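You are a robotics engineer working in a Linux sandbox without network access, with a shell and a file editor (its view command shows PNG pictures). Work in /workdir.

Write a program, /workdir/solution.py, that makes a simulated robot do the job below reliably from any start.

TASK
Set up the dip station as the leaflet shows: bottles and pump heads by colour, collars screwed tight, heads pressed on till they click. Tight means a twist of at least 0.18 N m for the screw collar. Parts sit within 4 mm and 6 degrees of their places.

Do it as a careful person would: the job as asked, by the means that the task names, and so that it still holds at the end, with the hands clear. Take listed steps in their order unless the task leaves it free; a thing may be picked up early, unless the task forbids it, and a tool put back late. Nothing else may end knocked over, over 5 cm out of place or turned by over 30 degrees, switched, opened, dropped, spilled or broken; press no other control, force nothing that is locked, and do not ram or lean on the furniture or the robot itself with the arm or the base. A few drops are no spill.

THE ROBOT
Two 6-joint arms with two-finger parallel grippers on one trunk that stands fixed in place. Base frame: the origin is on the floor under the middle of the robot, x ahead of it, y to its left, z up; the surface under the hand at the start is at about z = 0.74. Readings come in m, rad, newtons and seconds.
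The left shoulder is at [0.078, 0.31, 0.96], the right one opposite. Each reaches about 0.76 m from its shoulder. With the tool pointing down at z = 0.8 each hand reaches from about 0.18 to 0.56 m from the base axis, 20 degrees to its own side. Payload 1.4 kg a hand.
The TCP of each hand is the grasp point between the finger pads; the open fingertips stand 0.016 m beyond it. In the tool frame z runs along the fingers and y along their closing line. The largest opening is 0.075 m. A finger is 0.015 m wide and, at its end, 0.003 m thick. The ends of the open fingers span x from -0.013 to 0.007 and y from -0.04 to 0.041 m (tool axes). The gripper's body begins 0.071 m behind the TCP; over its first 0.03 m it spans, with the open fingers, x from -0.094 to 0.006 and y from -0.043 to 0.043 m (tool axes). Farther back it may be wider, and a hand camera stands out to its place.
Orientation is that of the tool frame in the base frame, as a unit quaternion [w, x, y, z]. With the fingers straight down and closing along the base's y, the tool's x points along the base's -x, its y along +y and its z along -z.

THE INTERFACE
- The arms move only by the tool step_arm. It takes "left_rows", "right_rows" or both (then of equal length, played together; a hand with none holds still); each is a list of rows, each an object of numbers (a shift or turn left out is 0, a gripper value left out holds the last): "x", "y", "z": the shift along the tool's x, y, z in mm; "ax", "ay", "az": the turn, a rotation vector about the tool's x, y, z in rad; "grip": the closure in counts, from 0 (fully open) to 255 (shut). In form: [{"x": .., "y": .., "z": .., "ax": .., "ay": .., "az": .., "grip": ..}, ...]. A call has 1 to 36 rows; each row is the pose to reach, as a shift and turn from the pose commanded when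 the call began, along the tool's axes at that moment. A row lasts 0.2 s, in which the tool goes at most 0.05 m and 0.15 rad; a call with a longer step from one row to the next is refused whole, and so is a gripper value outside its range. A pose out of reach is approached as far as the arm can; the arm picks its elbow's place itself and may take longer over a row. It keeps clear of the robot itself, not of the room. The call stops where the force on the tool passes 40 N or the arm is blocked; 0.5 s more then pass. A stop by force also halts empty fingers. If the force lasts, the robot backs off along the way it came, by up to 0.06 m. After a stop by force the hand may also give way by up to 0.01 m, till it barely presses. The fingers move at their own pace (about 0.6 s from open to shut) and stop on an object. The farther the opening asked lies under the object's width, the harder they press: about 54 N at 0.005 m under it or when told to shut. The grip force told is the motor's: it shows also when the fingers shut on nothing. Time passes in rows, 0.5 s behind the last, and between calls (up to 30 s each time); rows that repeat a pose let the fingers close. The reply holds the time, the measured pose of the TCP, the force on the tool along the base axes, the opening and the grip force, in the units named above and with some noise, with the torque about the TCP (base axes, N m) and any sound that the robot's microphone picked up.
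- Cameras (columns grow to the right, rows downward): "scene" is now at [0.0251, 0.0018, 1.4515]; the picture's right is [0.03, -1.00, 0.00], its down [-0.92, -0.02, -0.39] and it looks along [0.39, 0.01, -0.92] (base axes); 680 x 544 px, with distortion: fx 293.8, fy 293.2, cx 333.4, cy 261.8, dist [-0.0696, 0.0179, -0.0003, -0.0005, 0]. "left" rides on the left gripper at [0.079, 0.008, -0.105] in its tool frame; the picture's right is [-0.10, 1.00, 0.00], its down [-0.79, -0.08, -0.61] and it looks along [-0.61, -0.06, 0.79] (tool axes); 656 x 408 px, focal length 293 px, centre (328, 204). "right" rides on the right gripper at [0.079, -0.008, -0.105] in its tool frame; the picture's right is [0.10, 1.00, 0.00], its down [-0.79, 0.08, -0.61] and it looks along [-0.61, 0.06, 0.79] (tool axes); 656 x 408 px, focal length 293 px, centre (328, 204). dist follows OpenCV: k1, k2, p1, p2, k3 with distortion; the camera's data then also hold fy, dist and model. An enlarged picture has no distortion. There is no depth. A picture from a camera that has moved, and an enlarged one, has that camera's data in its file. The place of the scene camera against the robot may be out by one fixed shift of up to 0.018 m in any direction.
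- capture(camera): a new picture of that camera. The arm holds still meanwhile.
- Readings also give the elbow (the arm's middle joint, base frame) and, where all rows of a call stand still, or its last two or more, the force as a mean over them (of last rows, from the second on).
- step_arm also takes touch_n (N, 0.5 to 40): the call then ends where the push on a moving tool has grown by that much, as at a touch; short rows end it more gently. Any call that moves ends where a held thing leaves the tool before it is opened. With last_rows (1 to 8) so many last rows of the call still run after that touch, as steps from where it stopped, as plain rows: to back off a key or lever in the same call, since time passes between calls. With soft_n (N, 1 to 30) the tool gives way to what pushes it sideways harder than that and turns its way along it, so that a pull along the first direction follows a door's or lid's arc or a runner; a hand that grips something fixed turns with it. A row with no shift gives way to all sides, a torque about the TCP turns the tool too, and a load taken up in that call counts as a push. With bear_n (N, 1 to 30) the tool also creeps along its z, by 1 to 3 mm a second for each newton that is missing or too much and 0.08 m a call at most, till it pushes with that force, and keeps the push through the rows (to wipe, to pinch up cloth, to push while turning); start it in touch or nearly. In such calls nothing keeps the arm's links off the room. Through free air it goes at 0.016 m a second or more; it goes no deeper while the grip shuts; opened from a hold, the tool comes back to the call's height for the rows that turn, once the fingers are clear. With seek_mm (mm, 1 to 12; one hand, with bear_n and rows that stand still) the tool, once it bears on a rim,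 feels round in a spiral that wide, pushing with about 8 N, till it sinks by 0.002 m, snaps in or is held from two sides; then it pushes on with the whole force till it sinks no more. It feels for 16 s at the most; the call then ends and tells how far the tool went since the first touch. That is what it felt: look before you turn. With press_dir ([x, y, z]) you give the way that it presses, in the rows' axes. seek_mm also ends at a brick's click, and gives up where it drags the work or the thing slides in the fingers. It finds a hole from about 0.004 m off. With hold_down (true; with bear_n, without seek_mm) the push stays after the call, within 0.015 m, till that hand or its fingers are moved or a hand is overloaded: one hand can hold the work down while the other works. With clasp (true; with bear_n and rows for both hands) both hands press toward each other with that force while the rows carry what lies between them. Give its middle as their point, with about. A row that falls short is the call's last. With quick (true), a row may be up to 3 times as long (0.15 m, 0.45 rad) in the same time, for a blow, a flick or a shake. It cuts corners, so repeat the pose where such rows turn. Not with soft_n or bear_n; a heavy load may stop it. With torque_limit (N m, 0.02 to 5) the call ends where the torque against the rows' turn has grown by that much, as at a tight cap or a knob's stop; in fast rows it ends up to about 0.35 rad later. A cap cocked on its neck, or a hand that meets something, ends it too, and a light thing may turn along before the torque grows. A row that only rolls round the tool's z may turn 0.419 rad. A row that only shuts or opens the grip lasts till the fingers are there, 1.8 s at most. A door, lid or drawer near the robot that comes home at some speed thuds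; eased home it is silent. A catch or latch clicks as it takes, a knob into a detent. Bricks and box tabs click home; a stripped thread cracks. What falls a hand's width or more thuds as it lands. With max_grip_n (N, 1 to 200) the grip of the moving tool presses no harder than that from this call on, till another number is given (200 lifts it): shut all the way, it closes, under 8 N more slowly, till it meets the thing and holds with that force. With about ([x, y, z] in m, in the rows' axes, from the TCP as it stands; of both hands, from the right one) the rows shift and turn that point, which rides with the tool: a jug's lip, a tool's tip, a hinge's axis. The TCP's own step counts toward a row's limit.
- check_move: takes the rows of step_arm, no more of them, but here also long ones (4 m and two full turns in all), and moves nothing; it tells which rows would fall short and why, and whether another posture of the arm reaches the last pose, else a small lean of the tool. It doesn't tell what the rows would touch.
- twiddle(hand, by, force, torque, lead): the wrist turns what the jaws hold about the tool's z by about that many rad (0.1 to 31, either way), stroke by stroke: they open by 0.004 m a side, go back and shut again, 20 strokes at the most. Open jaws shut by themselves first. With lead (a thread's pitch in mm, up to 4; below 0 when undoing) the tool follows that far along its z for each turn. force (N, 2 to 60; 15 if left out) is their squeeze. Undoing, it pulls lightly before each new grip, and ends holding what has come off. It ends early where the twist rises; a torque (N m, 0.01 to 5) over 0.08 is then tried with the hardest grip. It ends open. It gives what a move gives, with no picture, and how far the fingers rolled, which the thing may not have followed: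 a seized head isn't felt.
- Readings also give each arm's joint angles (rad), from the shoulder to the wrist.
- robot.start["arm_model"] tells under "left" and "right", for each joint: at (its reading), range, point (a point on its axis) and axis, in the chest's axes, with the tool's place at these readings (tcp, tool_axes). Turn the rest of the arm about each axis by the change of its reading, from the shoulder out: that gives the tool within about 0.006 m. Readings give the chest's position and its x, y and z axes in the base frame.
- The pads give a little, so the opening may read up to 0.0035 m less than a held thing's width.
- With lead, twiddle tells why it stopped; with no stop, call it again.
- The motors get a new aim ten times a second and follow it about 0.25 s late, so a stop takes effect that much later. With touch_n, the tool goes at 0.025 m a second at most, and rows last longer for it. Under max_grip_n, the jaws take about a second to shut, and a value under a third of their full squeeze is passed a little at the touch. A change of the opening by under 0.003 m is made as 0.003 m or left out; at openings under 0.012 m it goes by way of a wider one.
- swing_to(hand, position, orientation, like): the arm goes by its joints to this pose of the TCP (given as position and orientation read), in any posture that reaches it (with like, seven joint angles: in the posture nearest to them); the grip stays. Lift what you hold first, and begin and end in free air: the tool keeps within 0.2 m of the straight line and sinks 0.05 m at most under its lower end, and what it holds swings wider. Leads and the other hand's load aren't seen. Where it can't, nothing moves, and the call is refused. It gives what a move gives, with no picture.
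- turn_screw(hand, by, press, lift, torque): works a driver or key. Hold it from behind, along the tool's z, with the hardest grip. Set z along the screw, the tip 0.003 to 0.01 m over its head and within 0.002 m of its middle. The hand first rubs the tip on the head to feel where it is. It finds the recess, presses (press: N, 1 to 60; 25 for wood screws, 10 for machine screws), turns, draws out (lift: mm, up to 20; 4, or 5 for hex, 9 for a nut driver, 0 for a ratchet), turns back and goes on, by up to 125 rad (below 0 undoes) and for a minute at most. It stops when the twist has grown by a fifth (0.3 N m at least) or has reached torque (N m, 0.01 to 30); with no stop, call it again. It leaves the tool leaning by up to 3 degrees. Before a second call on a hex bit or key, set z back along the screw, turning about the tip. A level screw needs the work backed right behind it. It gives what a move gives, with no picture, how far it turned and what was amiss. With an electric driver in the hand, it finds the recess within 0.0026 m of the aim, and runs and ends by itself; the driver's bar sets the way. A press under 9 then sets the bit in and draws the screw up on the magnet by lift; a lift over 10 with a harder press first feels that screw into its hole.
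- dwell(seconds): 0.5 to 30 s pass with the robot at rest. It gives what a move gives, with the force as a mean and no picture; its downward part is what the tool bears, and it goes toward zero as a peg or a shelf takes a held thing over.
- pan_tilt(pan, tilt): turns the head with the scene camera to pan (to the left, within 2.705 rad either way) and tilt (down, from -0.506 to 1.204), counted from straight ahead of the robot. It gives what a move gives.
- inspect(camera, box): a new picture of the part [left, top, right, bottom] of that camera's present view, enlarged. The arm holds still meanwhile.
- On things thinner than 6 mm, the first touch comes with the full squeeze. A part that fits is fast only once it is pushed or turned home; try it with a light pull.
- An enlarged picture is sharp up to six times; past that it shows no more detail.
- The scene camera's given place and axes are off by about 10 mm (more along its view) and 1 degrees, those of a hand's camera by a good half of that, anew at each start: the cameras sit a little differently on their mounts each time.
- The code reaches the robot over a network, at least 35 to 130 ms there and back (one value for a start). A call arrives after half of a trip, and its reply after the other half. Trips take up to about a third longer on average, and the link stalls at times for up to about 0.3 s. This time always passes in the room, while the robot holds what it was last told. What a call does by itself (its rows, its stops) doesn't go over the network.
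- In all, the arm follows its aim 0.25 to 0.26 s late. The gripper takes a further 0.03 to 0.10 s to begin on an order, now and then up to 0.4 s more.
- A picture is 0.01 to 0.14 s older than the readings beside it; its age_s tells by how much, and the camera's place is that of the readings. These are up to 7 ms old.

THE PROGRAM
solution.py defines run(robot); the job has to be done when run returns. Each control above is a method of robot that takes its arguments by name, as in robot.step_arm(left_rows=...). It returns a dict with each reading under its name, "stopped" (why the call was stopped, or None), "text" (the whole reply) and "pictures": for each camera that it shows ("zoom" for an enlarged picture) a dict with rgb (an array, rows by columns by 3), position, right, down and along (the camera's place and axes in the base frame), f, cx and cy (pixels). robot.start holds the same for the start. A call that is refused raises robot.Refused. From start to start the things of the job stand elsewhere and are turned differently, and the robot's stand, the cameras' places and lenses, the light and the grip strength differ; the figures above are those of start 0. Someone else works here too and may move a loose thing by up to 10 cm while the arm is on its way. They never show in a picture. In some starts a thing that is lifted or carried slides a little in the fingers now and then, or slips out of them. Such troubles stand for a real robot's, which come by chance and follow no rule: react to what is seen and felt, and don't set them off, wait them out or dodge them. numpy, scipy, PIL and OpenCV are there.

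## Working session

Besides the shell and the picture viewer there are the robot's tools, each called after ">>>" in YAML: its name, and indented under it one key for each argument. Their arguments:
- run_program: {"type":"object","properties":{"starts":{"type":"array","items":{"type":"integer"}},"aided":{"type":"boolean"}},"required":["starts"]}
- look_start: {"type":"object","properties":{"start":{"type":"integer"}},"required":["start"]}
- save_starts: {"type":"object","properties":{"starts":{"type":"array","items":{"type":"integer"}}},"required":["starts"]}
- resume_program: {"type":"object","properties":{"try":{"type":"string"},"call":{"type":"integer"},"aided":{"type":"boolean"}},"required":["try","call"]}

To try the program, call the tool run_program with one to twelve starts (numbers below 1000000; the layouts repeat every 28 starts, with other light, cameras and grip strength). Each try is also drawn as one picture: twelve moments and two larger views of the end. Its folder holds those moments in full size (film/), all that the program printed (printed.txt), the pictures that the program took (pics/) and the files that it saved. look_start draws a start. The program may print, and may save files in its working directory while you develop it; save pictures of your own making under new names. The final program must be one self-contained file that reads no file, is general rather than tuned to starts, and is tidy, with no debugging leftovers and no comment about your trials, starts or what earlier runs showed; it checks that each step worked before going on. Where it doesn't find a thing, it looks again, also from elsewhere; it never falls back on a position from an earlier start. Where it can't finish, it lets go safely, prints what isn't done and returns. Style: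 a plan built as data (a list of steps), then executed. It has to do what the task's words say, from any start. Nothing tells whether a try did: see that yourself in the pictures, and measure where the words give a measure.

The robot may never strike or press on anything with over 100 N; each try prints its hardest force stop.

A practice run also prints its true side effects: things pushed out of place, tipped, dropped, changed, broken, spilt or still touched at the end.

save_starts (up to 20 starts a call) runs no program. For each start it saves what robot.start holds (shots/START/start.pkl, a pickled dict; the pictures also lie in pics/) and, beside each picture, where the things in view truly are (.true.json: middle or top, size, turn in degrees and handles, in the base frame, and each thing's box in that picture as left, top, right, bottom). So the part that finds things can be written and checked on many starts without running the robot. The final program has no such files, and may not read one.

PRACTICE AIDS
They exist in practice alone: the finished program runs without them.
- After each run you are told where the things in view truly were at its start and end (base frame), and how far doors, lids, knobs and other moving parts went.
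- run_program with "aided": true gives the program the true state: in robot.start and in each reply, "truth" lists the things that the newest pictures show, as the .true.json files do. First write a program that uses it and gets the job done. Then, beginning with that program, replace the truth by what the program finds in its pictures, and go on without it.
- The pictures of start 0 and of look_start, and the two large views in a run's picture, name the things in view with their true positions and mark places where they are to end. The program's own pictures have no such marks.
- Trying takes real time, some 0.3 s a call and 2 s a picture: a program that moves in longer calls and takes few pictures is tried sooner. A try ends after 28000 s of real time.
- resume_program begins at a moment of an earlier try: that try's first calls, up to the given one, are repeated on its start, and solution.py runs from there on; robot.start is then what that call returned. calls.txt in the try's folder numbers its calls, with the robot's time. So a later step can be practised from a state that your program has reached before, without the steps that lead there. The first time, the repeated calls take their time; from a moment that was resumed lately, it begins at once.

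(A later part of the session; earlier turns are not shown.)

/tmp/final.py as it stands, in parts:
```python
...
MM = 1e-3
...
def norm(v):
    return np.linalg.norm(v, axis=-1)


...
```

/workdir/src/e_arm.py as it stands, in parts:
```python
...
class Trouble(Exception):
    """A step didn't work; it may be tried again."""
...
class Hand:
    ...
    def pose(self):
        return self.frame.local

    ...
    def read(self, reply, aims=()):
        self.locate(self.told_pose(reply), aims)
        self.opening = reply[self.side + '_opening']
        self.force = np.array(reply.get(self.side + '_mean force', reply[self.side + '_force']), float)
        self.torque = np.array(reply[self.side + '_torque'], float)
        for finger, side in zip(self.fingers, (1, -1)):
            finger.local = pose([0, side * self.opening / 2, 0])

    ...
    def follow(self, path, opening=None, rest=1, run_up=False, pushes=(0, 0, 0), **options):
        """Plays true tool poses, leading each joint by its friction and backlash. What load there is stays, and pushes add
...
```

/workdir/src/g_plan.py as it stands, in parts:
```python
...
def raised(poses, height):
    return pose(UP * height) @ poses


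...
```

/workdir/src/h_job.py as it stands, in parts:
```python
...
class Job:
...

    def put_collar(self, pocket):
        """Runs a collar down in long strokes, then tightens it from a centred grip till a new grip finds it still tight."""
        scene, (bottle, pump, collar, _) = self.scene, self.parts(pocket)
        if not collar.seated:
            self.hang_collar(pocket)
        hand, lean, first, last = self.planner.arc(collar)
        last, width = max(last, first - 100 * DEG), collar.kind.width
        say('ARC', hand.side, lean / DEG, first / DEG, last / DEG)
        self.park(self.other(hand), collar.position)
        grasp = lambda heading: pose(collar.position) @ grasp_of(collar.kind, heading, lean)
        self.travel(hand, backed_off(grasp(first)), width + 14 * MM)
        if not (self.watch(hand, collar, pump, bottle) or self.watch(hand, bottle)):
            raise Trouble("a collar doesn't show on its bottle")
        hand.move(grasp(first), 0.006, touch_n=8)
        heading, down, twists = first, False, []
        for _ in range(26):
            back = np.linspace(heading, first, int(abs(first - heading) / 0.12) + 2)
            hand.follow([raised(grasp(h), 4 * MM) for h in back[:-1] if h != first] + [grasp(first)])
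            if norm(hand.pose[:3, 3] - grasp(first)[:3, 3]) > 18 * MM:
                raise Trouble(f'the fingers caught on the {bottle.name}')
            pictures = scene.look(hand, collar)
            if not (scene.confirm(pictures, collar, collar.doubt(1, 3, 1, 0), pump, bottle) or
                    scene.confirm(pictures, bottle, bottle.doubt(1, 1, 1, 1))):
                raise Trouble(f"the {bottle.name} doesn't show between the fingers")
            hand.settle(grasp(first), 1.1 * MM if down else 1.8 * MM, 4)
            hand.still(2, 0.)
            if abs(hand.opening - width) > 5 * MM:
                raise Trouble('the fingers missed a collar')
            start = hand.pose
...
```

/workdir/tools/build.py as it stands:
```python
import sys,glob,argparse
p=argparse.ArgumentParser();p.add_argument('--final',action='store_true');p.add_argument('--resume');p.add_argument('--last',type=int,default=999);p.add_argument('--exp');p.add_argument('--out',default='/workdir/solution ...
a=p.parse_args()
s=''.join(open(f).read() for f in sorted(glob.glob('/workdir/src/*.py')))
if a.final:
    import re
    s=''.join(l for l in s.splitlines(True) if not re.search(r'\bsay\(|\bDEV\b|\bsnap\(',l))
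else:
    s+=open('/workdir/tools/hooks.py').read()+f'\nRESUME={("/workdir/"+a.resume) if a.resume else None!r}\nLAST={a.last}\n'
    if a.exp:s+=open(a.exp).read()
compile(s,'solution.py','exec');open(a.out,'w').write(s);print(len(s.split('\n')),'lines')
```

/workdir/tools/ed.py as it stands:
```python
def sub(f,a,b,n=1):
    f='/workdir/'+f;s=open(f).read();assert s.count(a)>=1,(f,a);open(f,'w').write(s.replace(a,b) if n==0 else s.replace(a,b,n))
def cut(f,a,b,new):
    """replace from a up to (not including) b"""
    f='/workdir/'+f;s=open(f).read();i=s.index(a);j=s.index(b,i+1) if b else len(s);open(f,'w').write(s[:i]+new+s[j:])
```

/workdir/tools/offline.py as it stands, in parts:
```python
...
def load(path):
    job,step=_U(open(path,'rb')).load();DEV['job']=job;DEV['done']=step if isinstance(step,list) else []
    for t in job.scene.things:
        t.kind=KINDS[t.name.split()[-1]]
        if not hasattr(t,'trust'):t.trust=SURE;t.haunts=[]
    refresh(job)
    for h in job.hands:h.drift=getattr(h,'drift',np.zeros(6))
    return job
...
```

```bash
cd /workdir; grep -n -B12 -A3 "fingers caught" runs/060_start117/log.txt | cut -c1-200; echo; sed -n '/STEP 3/,/STEP 4/p' runs/060_start112/log.txt | grep -v " look " | cut -c1-190 | head -90
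```

```text
317-[365 749s]   stroke 96 [0.06, 0.05, 0.09] [-4.7  2.6  2. ] [  0.3   0.1 111.2]
318-[368 755s]   look left  0.86 621 [ 0.1  0.1 -0.1 -0.   0.1 -0.1]  0.3s
319-[368 755s]   confirm collar True 0.80 56 w0.83 m1.00  moved [-0.1  0.1  0.1 -0.1  0.1  0. ] err [0.1 1.3 1. ] yaw -6.2 tilt 0
320-[371 764s]    robot: left stopped in row 21 (left hand): the torque grew by the amount asked; the commanded pose is now the measured one 
321-[371 764s]   stroke 68 [0.09, 0.05, -0.1] [0.6 0.4 3.2] [  0.2   0.1 110.5]
322-[373 765s]     after release [(-91.0, 0), (-44.0, 0), (-75.0, 0)]
323-[375 769s]   look left  0.85 653 [-0.1  0.1 -0.3  0.   0.  -0.1]  0.3s
324-[375 769s]   confirm collar True 0.74 53 w0.82 m0.99  moved [-0.1  0.1  0.1 -0.1  0.1 -0. ] err [1.1 1.3 0.6] yaw 0.8 tilt 0
325-[388 786s]     twist [22.5 23.9] [0.13, -0.15, 0.62] [-3.6 -1.6  1.6]
326-[392 790s]     before release [(-91.0, 1), (-46.0, 1), (-98.0, 1)]
327-[392 790s]   stroke 24 [-0.04, 0.11, 0.09] [-4.9  2.3 -0. ] [  0.2   0.1 110.1]
328-[394 792s]     after release [(-91.0, 0), (-46.0, 0), (-98.0, 0)]
329:[395 795s] TROUBLE the fingers caught on the red bottle
330-[400 801s] STEP 11 screw a collar onto the middle bottle
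331-[400 801s] HOP collar right lean 50 True [608.8 -15.  862.2] tilt 0>0
332-[403 813s]   look left  0.68 471 [ 1.2 -0.7  0.5 -0.2  0.   0. ]  0.2s

[32 70s] STEP 3 put the drip pan into its recess
[32 70s] HOP pan right lean 40 True [551.1   2.2 745.9] tilt 0>0
[34 80s]   confirm pan True 0.87 135 w0.84 m1.00  moved [ 0.1  0.   0.   0.  -0.  -0.2] err [-0.5 -1.5  0. ] yaw -0.3 tilt 0
[40 88s]   confirm pan True 0.81 167 w0.73 m0.99  moved [-0.  0.  0.  0. -0. -0.] err [-0.5 -1.5  0. ] yaw -0.3 tilt 0
[42 91s]   gripped 49.5 [-1.  -0.1 -2.7 -0.   0.4 -0.1] [1.2 0.6 2.7]
[45 93s]   confirm pan True 0.87 184 w0.81 m0.95  moved [-0.5  0.4  0.6 -0.2  0.3  0.1] err [-1.5 -3.1  0.6] yaw 0.4 tilt 2
[48 105s]   confirm pan True 0.87 343 w0.67 m0.99  moved [ 0.2  0.1  0.2  0.3 -0.7 -0.1] err [ 0.3 -0.8 -0.2] yaw 0.4 tilt 1
[48 105s]   line up [ 2.9 -1.5 10.8 -0.7  4.4 -0.6]
[52 111s]   confirm pan True 0.82 308 w0.58 m0.99  moved [ 0.  -0.   0.  -0.  -0.1 -0. ] err [-0.4 -1.   0.5] yaw -0.1 tilt 6
[52 111s]   line up [-0.9  1.4  0.6  0.1 -0.1 -0.1]
[56 116s]   confirm pan True 0.82 311 w0.73 m1.00  moved [-0.1 -0.2 -0.  -0.1 -0.1 -0. ] err [-0.1  0.   0.1] yaw -0.3 tilt 5
[56 116s]   line up [ 0.4 -3.6 -4.8 -0.2  0.1 -0.3]
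[59 120s]   confirm pan True 0.83 314 w0.75 m1.00  moved [ 0.   0.1  0.1 -0.   0.  -0. ] err [-0.5  0.2  0.1] yaw 0.1 tilt 6
[59 120s]   line up [-1.1  2.5 -1.8 -0.1  0.1  0.1]
[62 132s]   tipped [-1.2  0.7  3.8  1.1  0.4  0.3] [-4.2 -1.7  2.4]
[64 132s]   confirm pan True 0.84 307 w0.79 m1.00  moved [ 0.1 -0.1 -0.1 -0.1 -0.1 -0. ] err [-0.4 -0.3 -0.4] yaw -0.1 tilt 1
[64 132s]   not in [-0.7 -0.9  3.6  1.1  0.3 -0.1]
[67 136s]   confirm pan True 0.85 335 w0.74 m1.00  moved [-0.  -0.1 -0.1 -0.1 -0.   0. ] err [-0.5 -0.4 -0.3] yaw -0.0 tilt 1
[67 136s]   line up [ -4.2  -5.1 -11.3  -0.4   6.1  -0. ]
[72 142s]   confirm pan True 0.80 304 w0.68 m1.00  moved [-0.1 -0.   0.  -0.1  0.1 -0. ] err [ 0.5 -0.4 -0.3] yaw 0.2 tilt 5
[72 142s]   line up [-1.1  1.  -0.2 -0.   0.2  0.2]
[76 148s]   confirm pan True 0.79 302 w0.69 m1.00  moved [-0.1 -0.   0.  -0.1  0.   0. ] err [0.1 0.  0.5] yaw -0.0 tilt 5
[76 148s]   line up [-0.5 -1.6 -0.5  0.1  0.4 -0. ]
[79 151s]   confirm pan True 0.81 309 w0.67 m1.00  moved [-0.1 -0.  -0.  -0.1  0.  -0. ] err [0.  0.2 0.9] yaw 0.1 tilt 6
[79 151s]   line up [-1.4 -1.5 -2.  -0.3 -0.1  0. ]
[82 164s]   tipped [-1.5  1.5  3.9  1.2  0.4  0.3] [-3.5 -3.1  4.7]
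[84 164s]   confirm pan True 0.83 307 w0.76 m1.00  moved [ 0.  -0.   0.1  0.  -0.  -0. ] err [-0.3 -0.2 -0.2] yaw -0.1 tilt 2
[84 164s]   not in [-0.7 -0.8  3.8  1.4  0.3 -0.1]
[87 167s]   confirm pan True 0.80 296 w0.76 m1.00  moved [ 0. -0. -0. -0. -0. -0.] err [-0.5 -0.4  0.1] yaw -0.1 tilt 1
[87 167s]   line up [ -4.2  -5.2 -12.9  -0.4   5.9  -0. ]
[91 172s]   confirm pan True 0.79 299 w0.67 m1.00  moved [-0.   0.   0.  -0.1  0.  -0. ] err [-0.4 -0.5  0. ] yaw -0.0 tilt 5
[91 172s]   line up [-1.   0.8  0.1  0.   0.1 -0. ]
[92 182s]   tipped [-1.1  1.8  4.4  1.3  0.6  0.2] [-4.1 -2.3  4.5]
[94 182s]   confirm pan True 0.84 312 w0.77 m1.00  moved [ 0. -0.  0.  0.  0. -0.] err [-0.1 -0.2 -0. ] yaw -0.2 tilt 2
[94 182s]   not in [-0.5 -0.7  4.   1.5  0.6 -0.2]
[97 186s]   confirm pan True 0.83 322 w0.81 m1.00  moved [ 0. -0. -0. -0.  0. -0.] err [-0.5 -0.5  0.2] yaw -0.0 tilt 2
[97 186s]   line up [ -4.2  -5.2 -11.8  -0.2   6.4   0.1]
[102 192s]   confirm pan True 0.80 307 w0.67 m1.00  moved [ 0.  0.  0. -0.  0. -0.] err [-0.4 -0.5 -0.2] yaw -0.2 tilt 6
[102 192s]   line up [ 0.1 -1.2 -1.2 -0.3 -0.1 -0.2]
[103 202s]   tipped [-1.3  1.2  3.8  0.9  0.6  0.3] [-3.5 -3.9  7.2]
[105 202s]   confirm pan True 0.85 313 w0.78 m1.00  moved [ 0.  -0.   0.1 -0.   0.  -0. ] err [-0.4 -0.3 -0.2] yaw -0.0 tilt 2
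[105 202s]   not in [-0.8 -0.9  3.8  1.1  0.6 -0. ]
[108 206s]   confirm pan True 0.84 330 w0.79 m1.00  moved [-0.  -0.1 -0.  -0.   0.  -0. ] err [-0.5 -0.5 -0.3] yaw 0.0 tilt 1
[108 206s]   line up [ -4.3  -5.3 -10.3  -0.5   6.3   0. ]
[113 212s]   confirm pan True 0.79 301 w0.67 m1.00  moved [-0.   0.   0.  -0.1  0.  -0. ] err [-0.4 -0.4  0.5] yaw -0.0 tilt 6
[113 212s]   line up [ 0.2 -1.1 -0.5 -0.3 -0.2 -0. ]
[114 222s]   tipped [-1.7  1.6  4.   1.1  0.5  0.3] [-0.3 -3.6  7.1]
[116 222s]   confirm pan True 0.81 302 w0.76 m1.00  moved [ 0. -0.  0. -0.  0. -0.] err [-0.5 -0.4 -0.1] yaw 0.0 tilt 2
[116 222s]   not in [-0.8 -1.   3.9  1.4  0.5 -0. ]
[117 225s] TROUBLE the pan doesn't go in
[120 226s]   confirm pan True 0.88 350 w0.81 m0.99  moved [-0.  0. -0. -0. -0.  0.] err [-0.5 -0.4 -0.2] yaw 0.1 tilt 2
[121 229s] RELEASE pan [351.8 140.  740.4] tilt 1 lean 40
[126 245s]   confirm pan True 0.87 396 w0.85 m1.00  moved [ 1.   0.8 -0.2  0.1  0.  -0. ] err [-1.5  0.7  1.3] yaw 0.2 tilt 1
[128 249s]    robot: right stopped in row 9 (right hand): TOUCH 
[128 249s]   lowered [ 1.3  0.8  1.6  0.6 -0.1 -0.4] [0.6 1.5 0.6]
[129 251s]    robot: right stopped in row 3 (right hand): TOUCH 
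[129 251s]   lowered [ 1.3  0.6  1.   0.5 -0.  -0.4] [ 1.  -0.8  3.2]
[134 255s]   confirm pan True 0.92 393 w0.89 m1.00  moved [ 1.  -1.3  0.  -0.  -0.  -0.3] err [-2.4  1.8  0.3] yaw 0.0 tilt 0
[135 257s] STEP 3 put the drip pan into its recess
[135 257s] TRACK pan [354.3 139.2 765. ]
[145 284s] IDENTIFIED pan 66 of 121 0.90 680 c0.76 True tilt 0 [-261.   139.7    0.3] err [-2.   1.7  0.3] yaw -0.0 tilt 0
[145 284s] HOP pan right lean 40 True [550.9   3.5 745.6] tilt 0>0
[147 318s]   confirm pan False 0.14 22 w0.03 m0.00  moved [0. 0. 0. 0. 0. 0.] err [ 42.  -72.3   0.2] yaw 4.0 tilt 0
[147 318s]   found pan 0.80 144 w0.53 m1.00 g0.95 s0.96 [-305.9  212.1    0.2   -0.1   -0.1  144.1] err [-2.9  0.   0.2] yaw 0.1 tilt 0 0.5s
[147 318s] TROUBLE the pan isn't where it was
[149 321s] STEP 3 put the drip pan into its recess
[149 321s] TRACK pan [307.9 210.7 765. ]
[159 352s] IDENTIFIED pan 56 of 121 0.86 592 c0.70 False tilt 6 [-302.4  210.2    2.2] err [-0.4 -1.1  2.1] yaw -0.1 tilt 0
[159 352s] HOP pan right lean 40 True [550.9   3.6 745.6] tilt 6>0
[161 386s]   confirm pan True 0.95 127 w0.88 m1.00  moved [-1.3  0.7 -0.5  0.2  1.1  0.2] err [-1.9 -0.4  1.7] yaw 0.2 tilt 0
[166 390s] TROUBLE the fingers met something at the pan
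[170 394s] STEP 3 put the drip pan into its recess
[170 394s] TRACK pan [309.7 210.  765. ]
[180 425s] IDENTIFIED pan 66 of 121 0.84 583 c0.71 True tilt 0 [-304.7  212.7    0.2] err [-1.7  0.7  0.2] yaw 0.1 tilt 0
[180 425s] HOP pan right lean 30 True [551.2   3.5 745.6] tilt 0>0
[182 459s]   confirm pan True 0.97 119 w0.94 m1.00  moved [-0.8  0.8 -0.  -0.   0.  -0.2] err [-2.7  1.6  0.2] yaw -0.1 tilt 0
[187 465s]   confirm pan True 0.90 157 w0.68 m1.00  moved [-0.3  0.1  0.  -0.   0.  -0. ] err [-3.2  1.6  0.2] yaw -0.1 tilt 0
[189 468s]   gripped 49.5 [ 0.1  0.   0.6 -0.  -0.2  0.1] [-0.3 -1.7  2.2]
[192 470s]   confirm pan True 0.88 135 w0.75 m1.00  moved [ 0.   0.2  1.4 -0.2  0.2  0.2] err [-4.2  1.8  0.4] yaw 0.1 tilt 1
[195 486s]   confirm pan True 0.91 330 w0.91 m1.00  moved [ 0.   0.   0.3  0.2 -0.4  0.1] err [ 0.2 -0.3 -0.4] yaw -0.4 tilt 1
[195 486s]   line up [-5.3 -1.4  9.6 -0.6  6.   0.6]
[199 492s]   confirm pan True 0.82 274 w0.83 m1.00  moved [ 0.  -0.   0.  -0.1 -0.1 -0. ] err [-0.1 -0.6  0.1] yaw -0.7 tilt 5
[199 492s]   line up [ 0.6 -1.5 -0.8 -0.3  0.1 -0.5]
[202 495s]   confirm pan True 0.86 289 w0.84 m1.00  moved [-0.1 -0.1  0.1 -0.1  0.  -0. ] err [ 0.4 -0.2  0.2] yaw 0.3 tilt 5
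[202 495s]   line up [-1.9 -0.1 -2.7 -0.1  0.1  0.1]
[206 499s]   confirm pan True 0.84 284 w0.84 m1.00  moved [-0.  -0.1  0.1 -0.  -0.  -0. ] err [-0.1  0.3 -0. ] yaw -0.3 tilt 5
[206 499s]   line up [-0.4 -2.6 -1.9 -0.1  0.4 -0.1]
[209 511s]   tipped [-0.1  0.2  0.8  0.1  0.2  0.1] [-4.6 -2.6  4.6]
[211 511s]   confirm pan True 0.86 233 w0.82 m1.00  moved [ 0.  -0.   0.2  0.  -0.  -0.1] err [-0.3  0.6 -0.7] yaw 0.1 tilt 1
[216 517s]   confirm pan True 0.89 263 w0.89 m1.00  moved [-0.2  0.2  0.3 -0.1  0.9 -0.3] err [-0.4  1.   0.3] yaw -0.2 tilt 0
```

```bash
cd /workdir && cat > /tmp/t2.py <<'E'
import pickle,numpy as np,glob
np.set_printoptions(precision=1,suppress=True,linewidth=220)
for run,a,b in (('060_start117',371,400),):
    for l in pickle.load(open(f'runs/{run}/log.pkl','rb')):
        if a<=l['call']<=b and l['name']=='step_arm' and not 378<l['call']<388: print(l['call'],l['side'],l['args'],'p',l['pose'][:3,3]*1e3,'q',np.degrees(l['angles']),'aim-q',np.degrees(l['aim']-l['angles']),'F',l['force'],'o %.1f'%(l['opening']*1e3))
d=[]
for run in glob.glob('runs/060_start*'):
    L=pickle.load(open(run+'/log.pkl','rb'))
    for i,l in enumerate(L):
        if 'torque_limit' in l['args']:
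            j=i
            while L[j]['name']!='capture':j-=1
            d.append((round(np.linalg.norm(L[j]['pose'][:3,3]-L[i-1]['pose'][:3,3])*1e3,1),run[-3:],l['call'],(L[j]['pose'][:3,3]-L[i-1]['pose'][:3,3])*1e3,L[j]['force']))
d.sort(key=lambda x:x[0]);print(len(d),np.percentile([x[0] for x in d],[50,90,99]));[print(*x) for x in d[-8:]]
E
python /tmp/t2.py; grep "ARC" runs/060_start117/log.txt
```

```text
371 left {'torque_limit': 0.3} p [604.8  74.4 869. ] q [-17.9  42.2  70.   18.8  15.2  11.7] aim-q [ 0.2 -0.1  0.1 -0.1  0.1  0.1] F [0.6 0.4 3.2] o 37.2
372 left {} p [604.2  76.6 866.8] q [-17.9  42.2  70.3  18.8  14.5  11.2] aim-q [ 0.2 -0.1 -0.3 -0.1  0.9  0.5] F [ 1.3 -0.2  0.9] o 47.1
374 left {} p [605.   63.3 872.7] q [-30.6  58.2  35.9  56.9 -40.9 -50. ] aim-q [-0.2  0.2  0.4  0.5 -1.1 -0.8] F [-3.5  2.  -0.1] o 47.1
376 left {} p [603.6  65.8 871.9] q [-30.6  57.5  37.7  56.2 -41.5 -50.8] aim-q [ 0.   0.9 -1.   0.   0.9  0.8] F [-0.6  0.6  1.5] o 47.1
377 left {} p [604.2  65.4 870.9] q [-30.6  57.9  37.1  56.5 -41.5 -50.8] aim-q [ 0.   0.5 -0.4 -0.2  0.9  0.8] F [-1.3  0.4  2.7] o 35.6
378 left {} p [603.7  64.7 870.7] q [-30.4  55.5  42.   51.5 -40.  -47.3] aim-q [ 0.3 -0.1 -0.6  0.2  0.4 -0.1] F [ 1.7 -1.9  2.9] o 35.6
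388 left {} p [602.6  69.3 869.8] q [-27.2  44.9  63.9  26.9 -24.8 -24.1] aim-q [ 0.3 -0.7  0.6 -1.4  1.2  1.5] F [-3.6 -1.6  1.6] o 35.6
389 left {} p [602.9  69.3 870.4] q [-27.2  44.8  63.9  26.9 -24.8 -23.8] aim-q [-0.1  0.1 -0.5  0.8 -1.3 -0.7] F [-3.7  0.4 -0. ] o 35.6
390 left {} p [603.   69.2 870.9] q [-27.2  44.9  63.6  27.1 -24.8 -23.9] aim-q [-0.3  0.2 -0.2  0.7 -1.1 -0.8] F [-2.3  0.4 -0.1] o 35.6
391 left {} p [603.   68.2 871. ] q [-27.3  45.1  63.1  27.7 -25.  -24.2] aim-q [-0.2  0.3  0.3  0.1 -1.  -0.5] F [-4.9  2.3 -0. ] o 35.6
393 left {} p [602.9  68.3 870.9] q [-27.3  45.1  63.1  27.7 -25.  -24.2] aim-q [-0.2  0.3  0.3  0.1 -1.  -0.5] F [ 0.3 -0.1  0.4] o 47.5
395 left {} p [619.2  64.8 887.1] q [-30.5  58.   35.4  53.6 -44.  -49.7] aim-q [-0.3  0.4  1.   3.8  2.1 -1.1] F [-2.4  2.4  2.4] o 47.5
396 left {} p [619.2  64.8 886.7] q [-30.5  58.   35.5  53.5 -44.1 -50. ] aim-q [-0.3  0.4  0.9  3.9  2.2 -0.8] F [-2.1  2.5  2.4] o 47.5
397 left {} p [615.   65.8 882. ] q [-30.7  58.6  34.8  55.3 -44.1 -50.1] aim-q [-0.1 -0.2  1.6  2.   2.2 -0.7] F [-3.1  2.3  0.2] o 57.4
398 left {} p [592.8  52.7 899.3] q [-32.9  54.2  38.5  57.6 -44.2 -52.9] aim-q [-0.3  0.6 -1.7  2.  -1.8 -0.6] F [ 3.1 -1.5  0.3] o 57.4
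399 left {} p [592.8  52.6 899.3] q [-32.9  54.2  38.5  57.6 -44.2 -53. ] aim-q [-0.3  0.6 -1.7  2.  -1.8 -0.6] F [-0.7  0.6 -0.5] o 74.6
400 right {} p [ 459.8 -369.  1009.2] q [-27.5  19.3  73.1  73.4 -63.6 -72.1] aim-q [-0.1 -0.4  0.4  0.4 -0.4 -0.3] F [ 0.1  0.5 -0.3] o 74.8
273 [1.8 5.1 8.8]
7.7 114 736 [5.1 2.2 5.4] [-4.1 -0.6 -0.2]
7.8 112 625 [-3.2  2.  -6.8] [ 0.4 -0.9 -0.1]
7.9 112 484 [-7.2 -0.7 -3.3] [-3.1  2.9 -0.7]
8.3 114 602 [-2.3 -2.5 -7.6] [-3.3  3.3 -0.2]
8.7 114 568 [-0.9  1.3 -8.5] [-2.6  3.   0.7]
9.0 t97 370 [-3.1  1.7 -8.2] [ 1.2 -1.4 -1. ]
12.7 113 333 [ -3.2   2.2 -12.1] [-1.9  1.5  0.1]
12.8 113 350 [ -5.6   2.8 -11.2] [-2.4  2.   0.5]
[321 633s] ARC left 50.0 29.999999999999996 -70.0
[465 912s] ARC right 50.0 70.0 -30.000000000000004
[562 1103s] ARC left 50.0 29.999999999999996 -70.0
[660 1264s] ARC right 70.0 45.0 -29.999999999999996
```

```bash
cd /workdir && cat > /tmp/e.py <<'E'
exec(open('tools/ed.py').read())
sub('src/h_job.py','''            back = np.linspace(heading, first, int(abs(first - heading) / 0.12) + 2)
            hand.follow([raised(grasp(h), 4 * MM) for h in back[:-1] if h != first] + [grasp(first)])
            if norm(hand.pose[:3, 3] - grasp(first)[:3, 3]) > 18 * MM:
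                raise Trouble(f'the fingers caught on the {bottle.name}')
''','''            self.swing_back(hand, grasp, heading, first)
''')
sub('src/h_job.py','''    def put_collar(self, pocket):''','''    def swing_back(self, hand, grasp, heading, first):
        """Takes the open fingers round a collar to their first heading, a little raised, setting out and arriving gently."""
        if heading != first:
            phases = np.linspace(0, np.pi, int(18 * np.sqrt(abs(first - heading))) + 3)[1:]
            hand.follow([raised(grasp(heading + (first - heading) * np.sin(phase / 2) ** 2), 3 * MM * np.sin(phase))
                         for phase in phases])
            if norm(hand.pose[:3, 3] - grasp(first)[:3, 3]) > 18 * MM:
                raise Trouble('the fingers caught on something beside a collar')

    def put_collar(self, pocket):''')
E
python /tmp/e.py; grep -n "STEP 1[0-3]" runs/060_start117/log.txt runs/060_start113/log.txt; grep -n -A12 "ARC left" runs/060_start113/log.txt | head -20 | cut -c1-150
```

```text
runs/060_start117/log.txt:246:[277 554s] STEP 10 screw a collar onto the left bottle
runs/060_start117/log.txt:330:[400 801s] STEP 11 screw a collar onto the middle bottle
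runs/060_start117/log.txt:337:[407 824s] STEP 12 screw a collar onto the right bottle
runs/060_start117/log.txt:437:[562 1103s] STEP 10 screw a collar onto the left bottle
runs/060_start117/log.txt:464:[610 1171s] STEP 11 screw a collar onto the middle bottle
runs/060_start117/log.txt:566:[754 1446s] STEP 13 press the head onto the middle pump
runs/060_start113/log.txt:237:[272 554s] STEP 10 screw a collar onto the left bottle
runs/060_start113/log.txt:326:[391 794s] STEP 11 screw a collar onto the middle bottle
runs/060_start113/log.txt:419:[525 1079s] STEP 12 screw a collar onto the right bottle
runs/060_start113/log.txt:426:[533 1105s] STEP 12 screw a collar onto the right bottle
runs/060_start113/log.txt:510:[654 1365s] STEP 13 press the head onto the middle pump
280:[310 626s] ARC left 50.0 29.999999999999996 -70.0
281-[313 638s]   look left  0.83 499 [ 1.4  0.5  0.7  0.2 -0.1 -0.1]  0.2s
282-[314 638s]   look right zoom 0.83 671 [ 0.   0.   0.1 -0.1  0.1  0.2]  0.3s
283-[314 638s]   confirm collar True 0.80 119 w0.63 m0.99  moved [-0.  -0.  -0.  -0.1  0.1  0. ] err [0.2 0.4 0.6] yaw 6.8 tilt 0
284-[317 643s]   look left  0.85 622 [-0.1 -0.5 -0.9 -0.1  0.1 -0.1]  0.2s
285-[317 643s]   confirm collar True 0.82 58 w0.93 m0.99  moved [-0.  -0.1 -0.  -0.1  0.   0. ] err [0.2 0.3 0.6] yaw 6.8 tilt 0
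286-[320 652s]   stroke 96 [-0.02, -0.08, 0.06] [-2.6 -1.1  0.3] [  0.4  -0.1 116. ]
287-[323 659s]   look left  0.83 573 [1.1 0.3 0.4 0.1 0.  0.1]  0.2s
288-[323 659s]   confirm collar True 0.75 53 w0.84 m0.99  moved [ 0.  -0.  -0.1 -0.1  0.1  0. ] err [0.4 0.3 0.7] yaw -2.2 tilt 0
289-[326 668s]   stroke 96 [-0.12, 0.01, 0.03] [-3.8  2.5  4.3] [  0.6  -0.1 115.1]
290-[329 675s]   look left  0.82 648 [ 0.9  0.5  0.8 -0.1 -0.   0.1]  0.3s
291-[329 675s]   confirm collar True 0.61 36 w0.19 m0.87  moved [ 0.1 -0.1  0.1  0.1  0.  -0. ] err [0.4 0.  1. ] yaw 2.8 tilt 0
292-[333 686s]   stroke 96 [-0.05, -0.09, 0.05] [-3.8  0.9  0.7] [  0.6  -0.2 114.4]
--
363:[429 869s] ARC left 70.0 29.999999999999996 -45.0
364-[431 878s]   look right  0.76 499 [-0.3 -0.6 -0.7  0.   0.1  0.4]  0.2s
365-[435 891s]   look left  0.86 654 [ 0.1  0.6  0.8  0.1 -0.1  0.1]  0.3s
366-[436 891s]   look right zoom 0.76 701 [-0.8  0.6 -1.4  0.  -0.1  0. ]  0.4s
367-[436 891s]   confirm collar True 0.89 93 w0.90 m0.99  moved [-0.1  0.1 -0.1  0.2  0.  -0. ] err [-0.6  0.9  0.8] yaw 5.6 tilt 0
368-[439 897s]   look left  0.86 851 [-0.5 -0.1 -0.3 -0.2  0.3 -0. ]  0.3s
```

```bash
cd /workdir && python tools/build.py --resume runs/060_start113/ck_0272.pkl --last 13; cat > tools/swing.py <<'E'
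import pickle,numpy as np,glob,sys
np.set_printoptions(precision=1,suppress=True,linewidth=220)
d=[]
for run in sys.argv[1:]:
    L=pickle.load(open(run+'/log.pkl','rb'))
    for i,l in enumerate(L):
        if 'torque_limit' in l['args']:
            j=i
            while L[j]['name']!='capture':j-=1
            d.append((round(np.linalg.norm(L[j]['pose'][:3,3]-L[i-1]['pose'][:3,3])*1e3,1),run[-3:],l['call'],(L[j]['pose'][:3,3]-L[i-1]['pose'][:3,3])*1e3,L[j]['force']))
d.sort(key=lambda x:x[0]);print(len(d),np.percentile([x[0] for x in d],[50,90,99]));[print(*x) for x in d[-5:]]
E
python tools/swing.py runs/060_start113
```

```text
2375 lines
27 [ 1.7  4.3 12.8]
3.3 113 585 [ 1.3 -2.5  1.6] [-2.   0.4 -0.3]
3.7 113 604 [3.  1.4 1.8] [-3.1  0.1  0.3]
5.3 113 320 [-2.2  0.9 -4.7] [ 3.5 -1.9 -0.1]
12.7 113 333 [ -3.2   2.2 -12.1] [-1.9  1.5  0.1]
12.8 113 350 [ -5.6   2.8 -11.2] [-2.4  2.   0.5]
```

>>> resume_program:
  try: "060_start113"
  call: 272
  aided: true

```text
start 113: the program ran to its end; ended at 1422 s after 408 calls; force stops 0; side effects: none; picture: runs/061_start113/film.png
truly, at the start (base frame, m): drip pan middle [0.398, 0.123, 0.752], turned -114.0 degrees; red dip bottle middle [0.609, 0.307, 0.801], turned -68.0 degrees; pump middle [0.628, -0.24, 0.826], turned -90.0 degrees; yellow dip bottle middle [0.527, 0.228, 0.801], turned -75.0 degrees; pump middle [0.628, -0.3, 0.826], turned -90.0 degrees; green dip bottle middle [0.437, 0.414, 0.801], turned -55.0 degrees; pump middle [0.628, -0.36, 0.826], turned -90.0 degrees; screw collar middle [0.574, -0.196, 0.749], turned -110.0 degrees; red pump head middle [0.306, -0.145, 0.752], turned 164.0 degrees; screw collar middle [0.511, -0.21, 0.749], turned -99.0 degrees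; yellow pump head middle [0.468, -0.339, 0.752], turned 160.0 degrees; screw collar middle [0.571, -0.333, 0.749], turned -67.0 degrees; green pump head middle [0.352, -0.053, 0.752], turned -156.0 degrees
truly, at the end (base frame, m): drip pan middle [0.54, -0.001, 0.758], turned -90.0 degrees; red dip bottle middle [0.608, 0.085, 0.807], turned -90.0 degrees; pump middle [0.608, 0.085, 0.834], turned -65.0 degrees; yellow dip bottle middle [0.607, 0.0, 0.807], turned -90.0 degrees; pump middle [0.607, 0.0, 0.834], turned -24.0 degrees; green dip bottle middle [0.608, -0.085, 0.807], turned -91.0 degrees; pump middle [0.609, -0.086, 0.834], turned -2.0 degrees; screw collar middle [0.607, 0.0, 0.865], turned -84.0 degrees; red pump head middle [0.306, -0.145, 0.752], turned 164.0 degrees; screw collar middle [0.608, 0.085, 0.865], turned -79.0 degrees; yellow pump head middle [0.468, -0.339, 0.752], turned 160.0 degrees; screw collar middle [0.608, -0.085, 0.865], turned -61.0 degrees; green pump head middle [0.352, -0.053, 0.752], turned -156.0 degrees; leaflet middle [0.785, 0.307, 0.873], turned -82.0 degrees
```

```bash
cd /workdir && python tools/swing.py runs/061_start113; grep "TIGHT\|TROUBLE\|twist \|Error" runs/061_start113/log.txt | cut -c1-170
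```

```text
27 [1.6 5.4 7.8]
3.8 113 308 [-1.9  0.4  3.2] [-2.7  2.1 -0.6]
4.4 113 634 [-3.4 -1.3 -2.5] [-3.8  0.3  0. ]
6.9 113 321 [ 4.7 -2.6  4.2] [-4.3  3.  -0.8]
7.6 113 314 [-3.4  1.4 -6.6] [-3.2  2.1 -1.2]
7.9 113 621 [4.6 0.2 6.4] [-1.8 -0.2  0.2]
[355 772s]     twist [3.6 5.7 7.6] [0.13, -0.09, 0.61] [ 1.8 -3.5  0.1]
[367 786s]     twist [1.3 2.9 4.7] [0.16, -0.02, 0.76] [ 1.7 -4.2 -0.1]
[377 794s] TIGHT [  0.7  -0.1 110.   -0.    0.   -0. ] [(-90.0, 0), (-65.0, 0), (-79.0, 0)]
[512 1106s]     twist [12.6 14.1 16.4 18.5] [-0.04, -0.04, 0.64] [-1.5 -3.9  0.3]
[528 1128s]     twist [3.7 5.8 8. ] [-0.06, -0.12, 0.71] [ 0.  -5.  -0.9]
[538 1135s] TIGHT [  0.3   0.2 110.1  -0.   -0.2  -0.2] [(-90.0, 0), (-24.0, 0), (-84.0, 0)]
[652 1388s]     twist [22.9 25.1 26.5] [0.11, 0.0, 0.61] [ 2.5 -2.   0.5]
[669 1411s]     twist [1.  2.3 4.1] [-0.24, -0.05, 0.73] [ 2.1 -1.1 -0.1]
[680 1420s] TIGHT [  0.4   0.5 110.1  -0.1  -0.1   0.3] [(-91.0, 0), (-2.0, 0), (-61.0, 0)]
```

```bash
cd /workdir && python tools/build.py --final && python tools/lint.py solution.py && grep -n "truth\|open(\|pickle\|import" solution.py; rm -rf /tmp/src_061; cp -r src /tmp/src_061; cp solution.py /tmp/final_061.py
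```

```text
2209 lines
UNUSED read_labels {'votes'}
never read set()
undefined set()
7:from collections import namedtuple
8:from copy import copy
9:from itertools import permutations, product
11:import cv2
12:import numpy as np
13:from scipy.linalg import block_diag
14:from scipy.ndimage import distance_transform_edt, gaussian_filter
15:from scipy.spatial import ConvexHull
16:from scipy.spatial.transform import Rotation
```

>>> run_program:
  starts: [121,122]

```text
start 121: the program ran to its end; ended at 1918 s after 1028 calls; force stops 0; side effects: none; picture: runs/062_start121/film.png
truly, at the start (base frame, m): drip pan middle [0.354, 0.173, 0.752], turned -53.0 degrees; red dip bottle middle [0.654, 0.244, 0.801], turned -97.0 degrees; pump middle [0.628, -0.24, 0.826], turned -90.0 degrees; yellow dip bottle middle [0.555, 0.226, 0.801], turned -95.0 degrees; pump middle [0.628, -0.3, 0.826], turned -90.0 degrees; green dip bottle middle [0.478, 0.392, 0.801], turned -93.0 degrees; pump middle [0.628, -0.36, 0.826], turned -90.0 degrees; screw collar middle [0.55, -0.21, 0.749], turned -69.0 degrees; red pump head middle [0.379, -0.275, 0.752], turned 165.0 degrees; screw collar middle [0.487, -0.268, 0.749], turned -110.0 degrees; yellow pump head middle [0.385, -0.371, 0.752], turned 166.0 degrees; screw collar middle [0.529, -0.39, 0.749], turned -117.0 degrees; green pump head middle [0.368, -0.087, 0.752], turned -158.0 degrees
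truly, at the end (base frame, m): drip pan middle [0.54, 0.0, 0.758], turned -90.0 degrees; red dip bottle middle [0.607, 0.085, 0.807], turned -90.0 degrees; pump middle [0.607, 0.085, 0.834], turned -72.0 degrees; yellow dip bottle middle [0.608, -0.001, 0.807], turned -90.0 degrees; pump middle [0.608, 0.0, 0.834], turned -48.0 degrees; green dip bottle middle [0.607, -0.085, 0.807], turned -90.0 degrees; pump middle [0.608, -0.085, 0.834], turned -61.0 degrees; screw collar middle [0.607, 0.085, 0.865], turned -32.0 degrees; red pump head middle [0.591, 0.085, 0.913], turned -90.0 degrees; screw collar middle [0.608, -0.001, 0.865], turned -96.0 degrees; yellow pump head middle [0.592, 0.0, 0.912], turned -91.0 degrees; screw collar middle [0.607, -0.085, 0.865], turned -139.0 degrees; green pump head middle [0.591, -0.085, 0.912], turned -90.0 degrees; leaflet middle [0.808, 0.234, 0.873], turned -87.0 degrees
screw a collar onto the right bottle: the fingers caught on something beside a collar

start 122: the program ran to its end; ended at 1805 s after 954 calls; force stops 0; side effects: none; picture: runs/062_start122/film.png
truly, at the start (base frame, m): drip pan middle [0.373, 0.218, 0.752], turned -81.0 degrees; red dip bottle middle [0.559, 0.298, 0.801], turned -63.0 degrees; pump middle [0.628, -0.24, 0.826], turned -90.0 degrees; yellow dip bottle middle [0.558, 0.22, 0.801], turned -109.0 degrees; pump middle [0.628, -0.3, 0.826], turned -90.0 degrees; green dip bottle middle [0.562, 0.388, 0.801], turned -51.0 degrees; pump middle [0.628, -0.36, 0.826], turned -90.0 degrees; screw collar middle [0.561, -0.197, 0.749], turned -98.0 degrees; red pump head middle [0.354, -0.232, 0.752], turned 154.0 degrees; screw collar middle [0.495, -0.24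, 0.749], turned -83.0 degrees; yellow pump head middle [0.433, -0.397, 0.752], turned -158.0 degrees; screw collar middle [0.565, -0.381, 0.749], turned -83.0 degrees; green pump head middle [0.37, -0.076, 0.752], turned 161.0 degrees
truly, at the end (base frame, m): drip pan middle [0.54, 0.0, 0.758], turned -90.0 degrees; red dip bottle middle [0.607, 0.085, 0.807], turned -90.0 degrees; pump middle [0.608, 0.085, 0.834], turned -43.0 degrees; yellow dip bottle middle [0.607, 0.0, 0.807], turned -90.0 degrees; pump middle [0.608, 0.0, 0.834], turned -25.0 degrees; green dip bottle middle [0.608, -0.085, 0.807], turned -91.0 degrees; pump middle [0.607, -0.085, 0.834], turned -70.0 degrees; screw collar middle [0.608, -0.085, 0.865], turned -119.0 degrees; red pump head middle [0.591, 0.085, 0.913], turned -90.0 degrees; screw collar middle [0.607, 0.0, 0.865], turned -102.0 degrees; yellow pump head middle [0.591, 0.0, 0.912], turned -90.0 degrees; screw collar middle [0.607, 0.085, 0.865], turned -44.0 degrees; green pump head middle [0.591, -0.085, 0.912], turned -90.0 degrees; leaflet middle [0.818, 0.313, 0.873], turned -76.0 degrees
```

```bash
cd /workdir; cmp solution.py /tmp/final_061.py && echo same; ls runs/062_start121 runs/062_start121/film; cat runs/062_start121/printed.txt; sed -n 600,604p runs/062_start121/calls.txt
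```

```text
same
runs/062_start121:
calls.txt
film
film.png
pics
printed.txt
solution.py

runs/062_start121/film:
00_0s.png
01_40s.png
02_104s.png
03_154s.png
04_279s.png
05_429s.png
06_689s.png
07_948s.png
08_1173s.png
09_1371s.png
10_1688s.png
11_1918s.png
screw a collar onto the right bottle: the fingers caught on something beside a collar
600 1198.7 s step_arm
601 1199.9 s step_arm
602 1201.1 s step_arm
603 1203.2 s step_arm
604 1206.4 s step_arm
```

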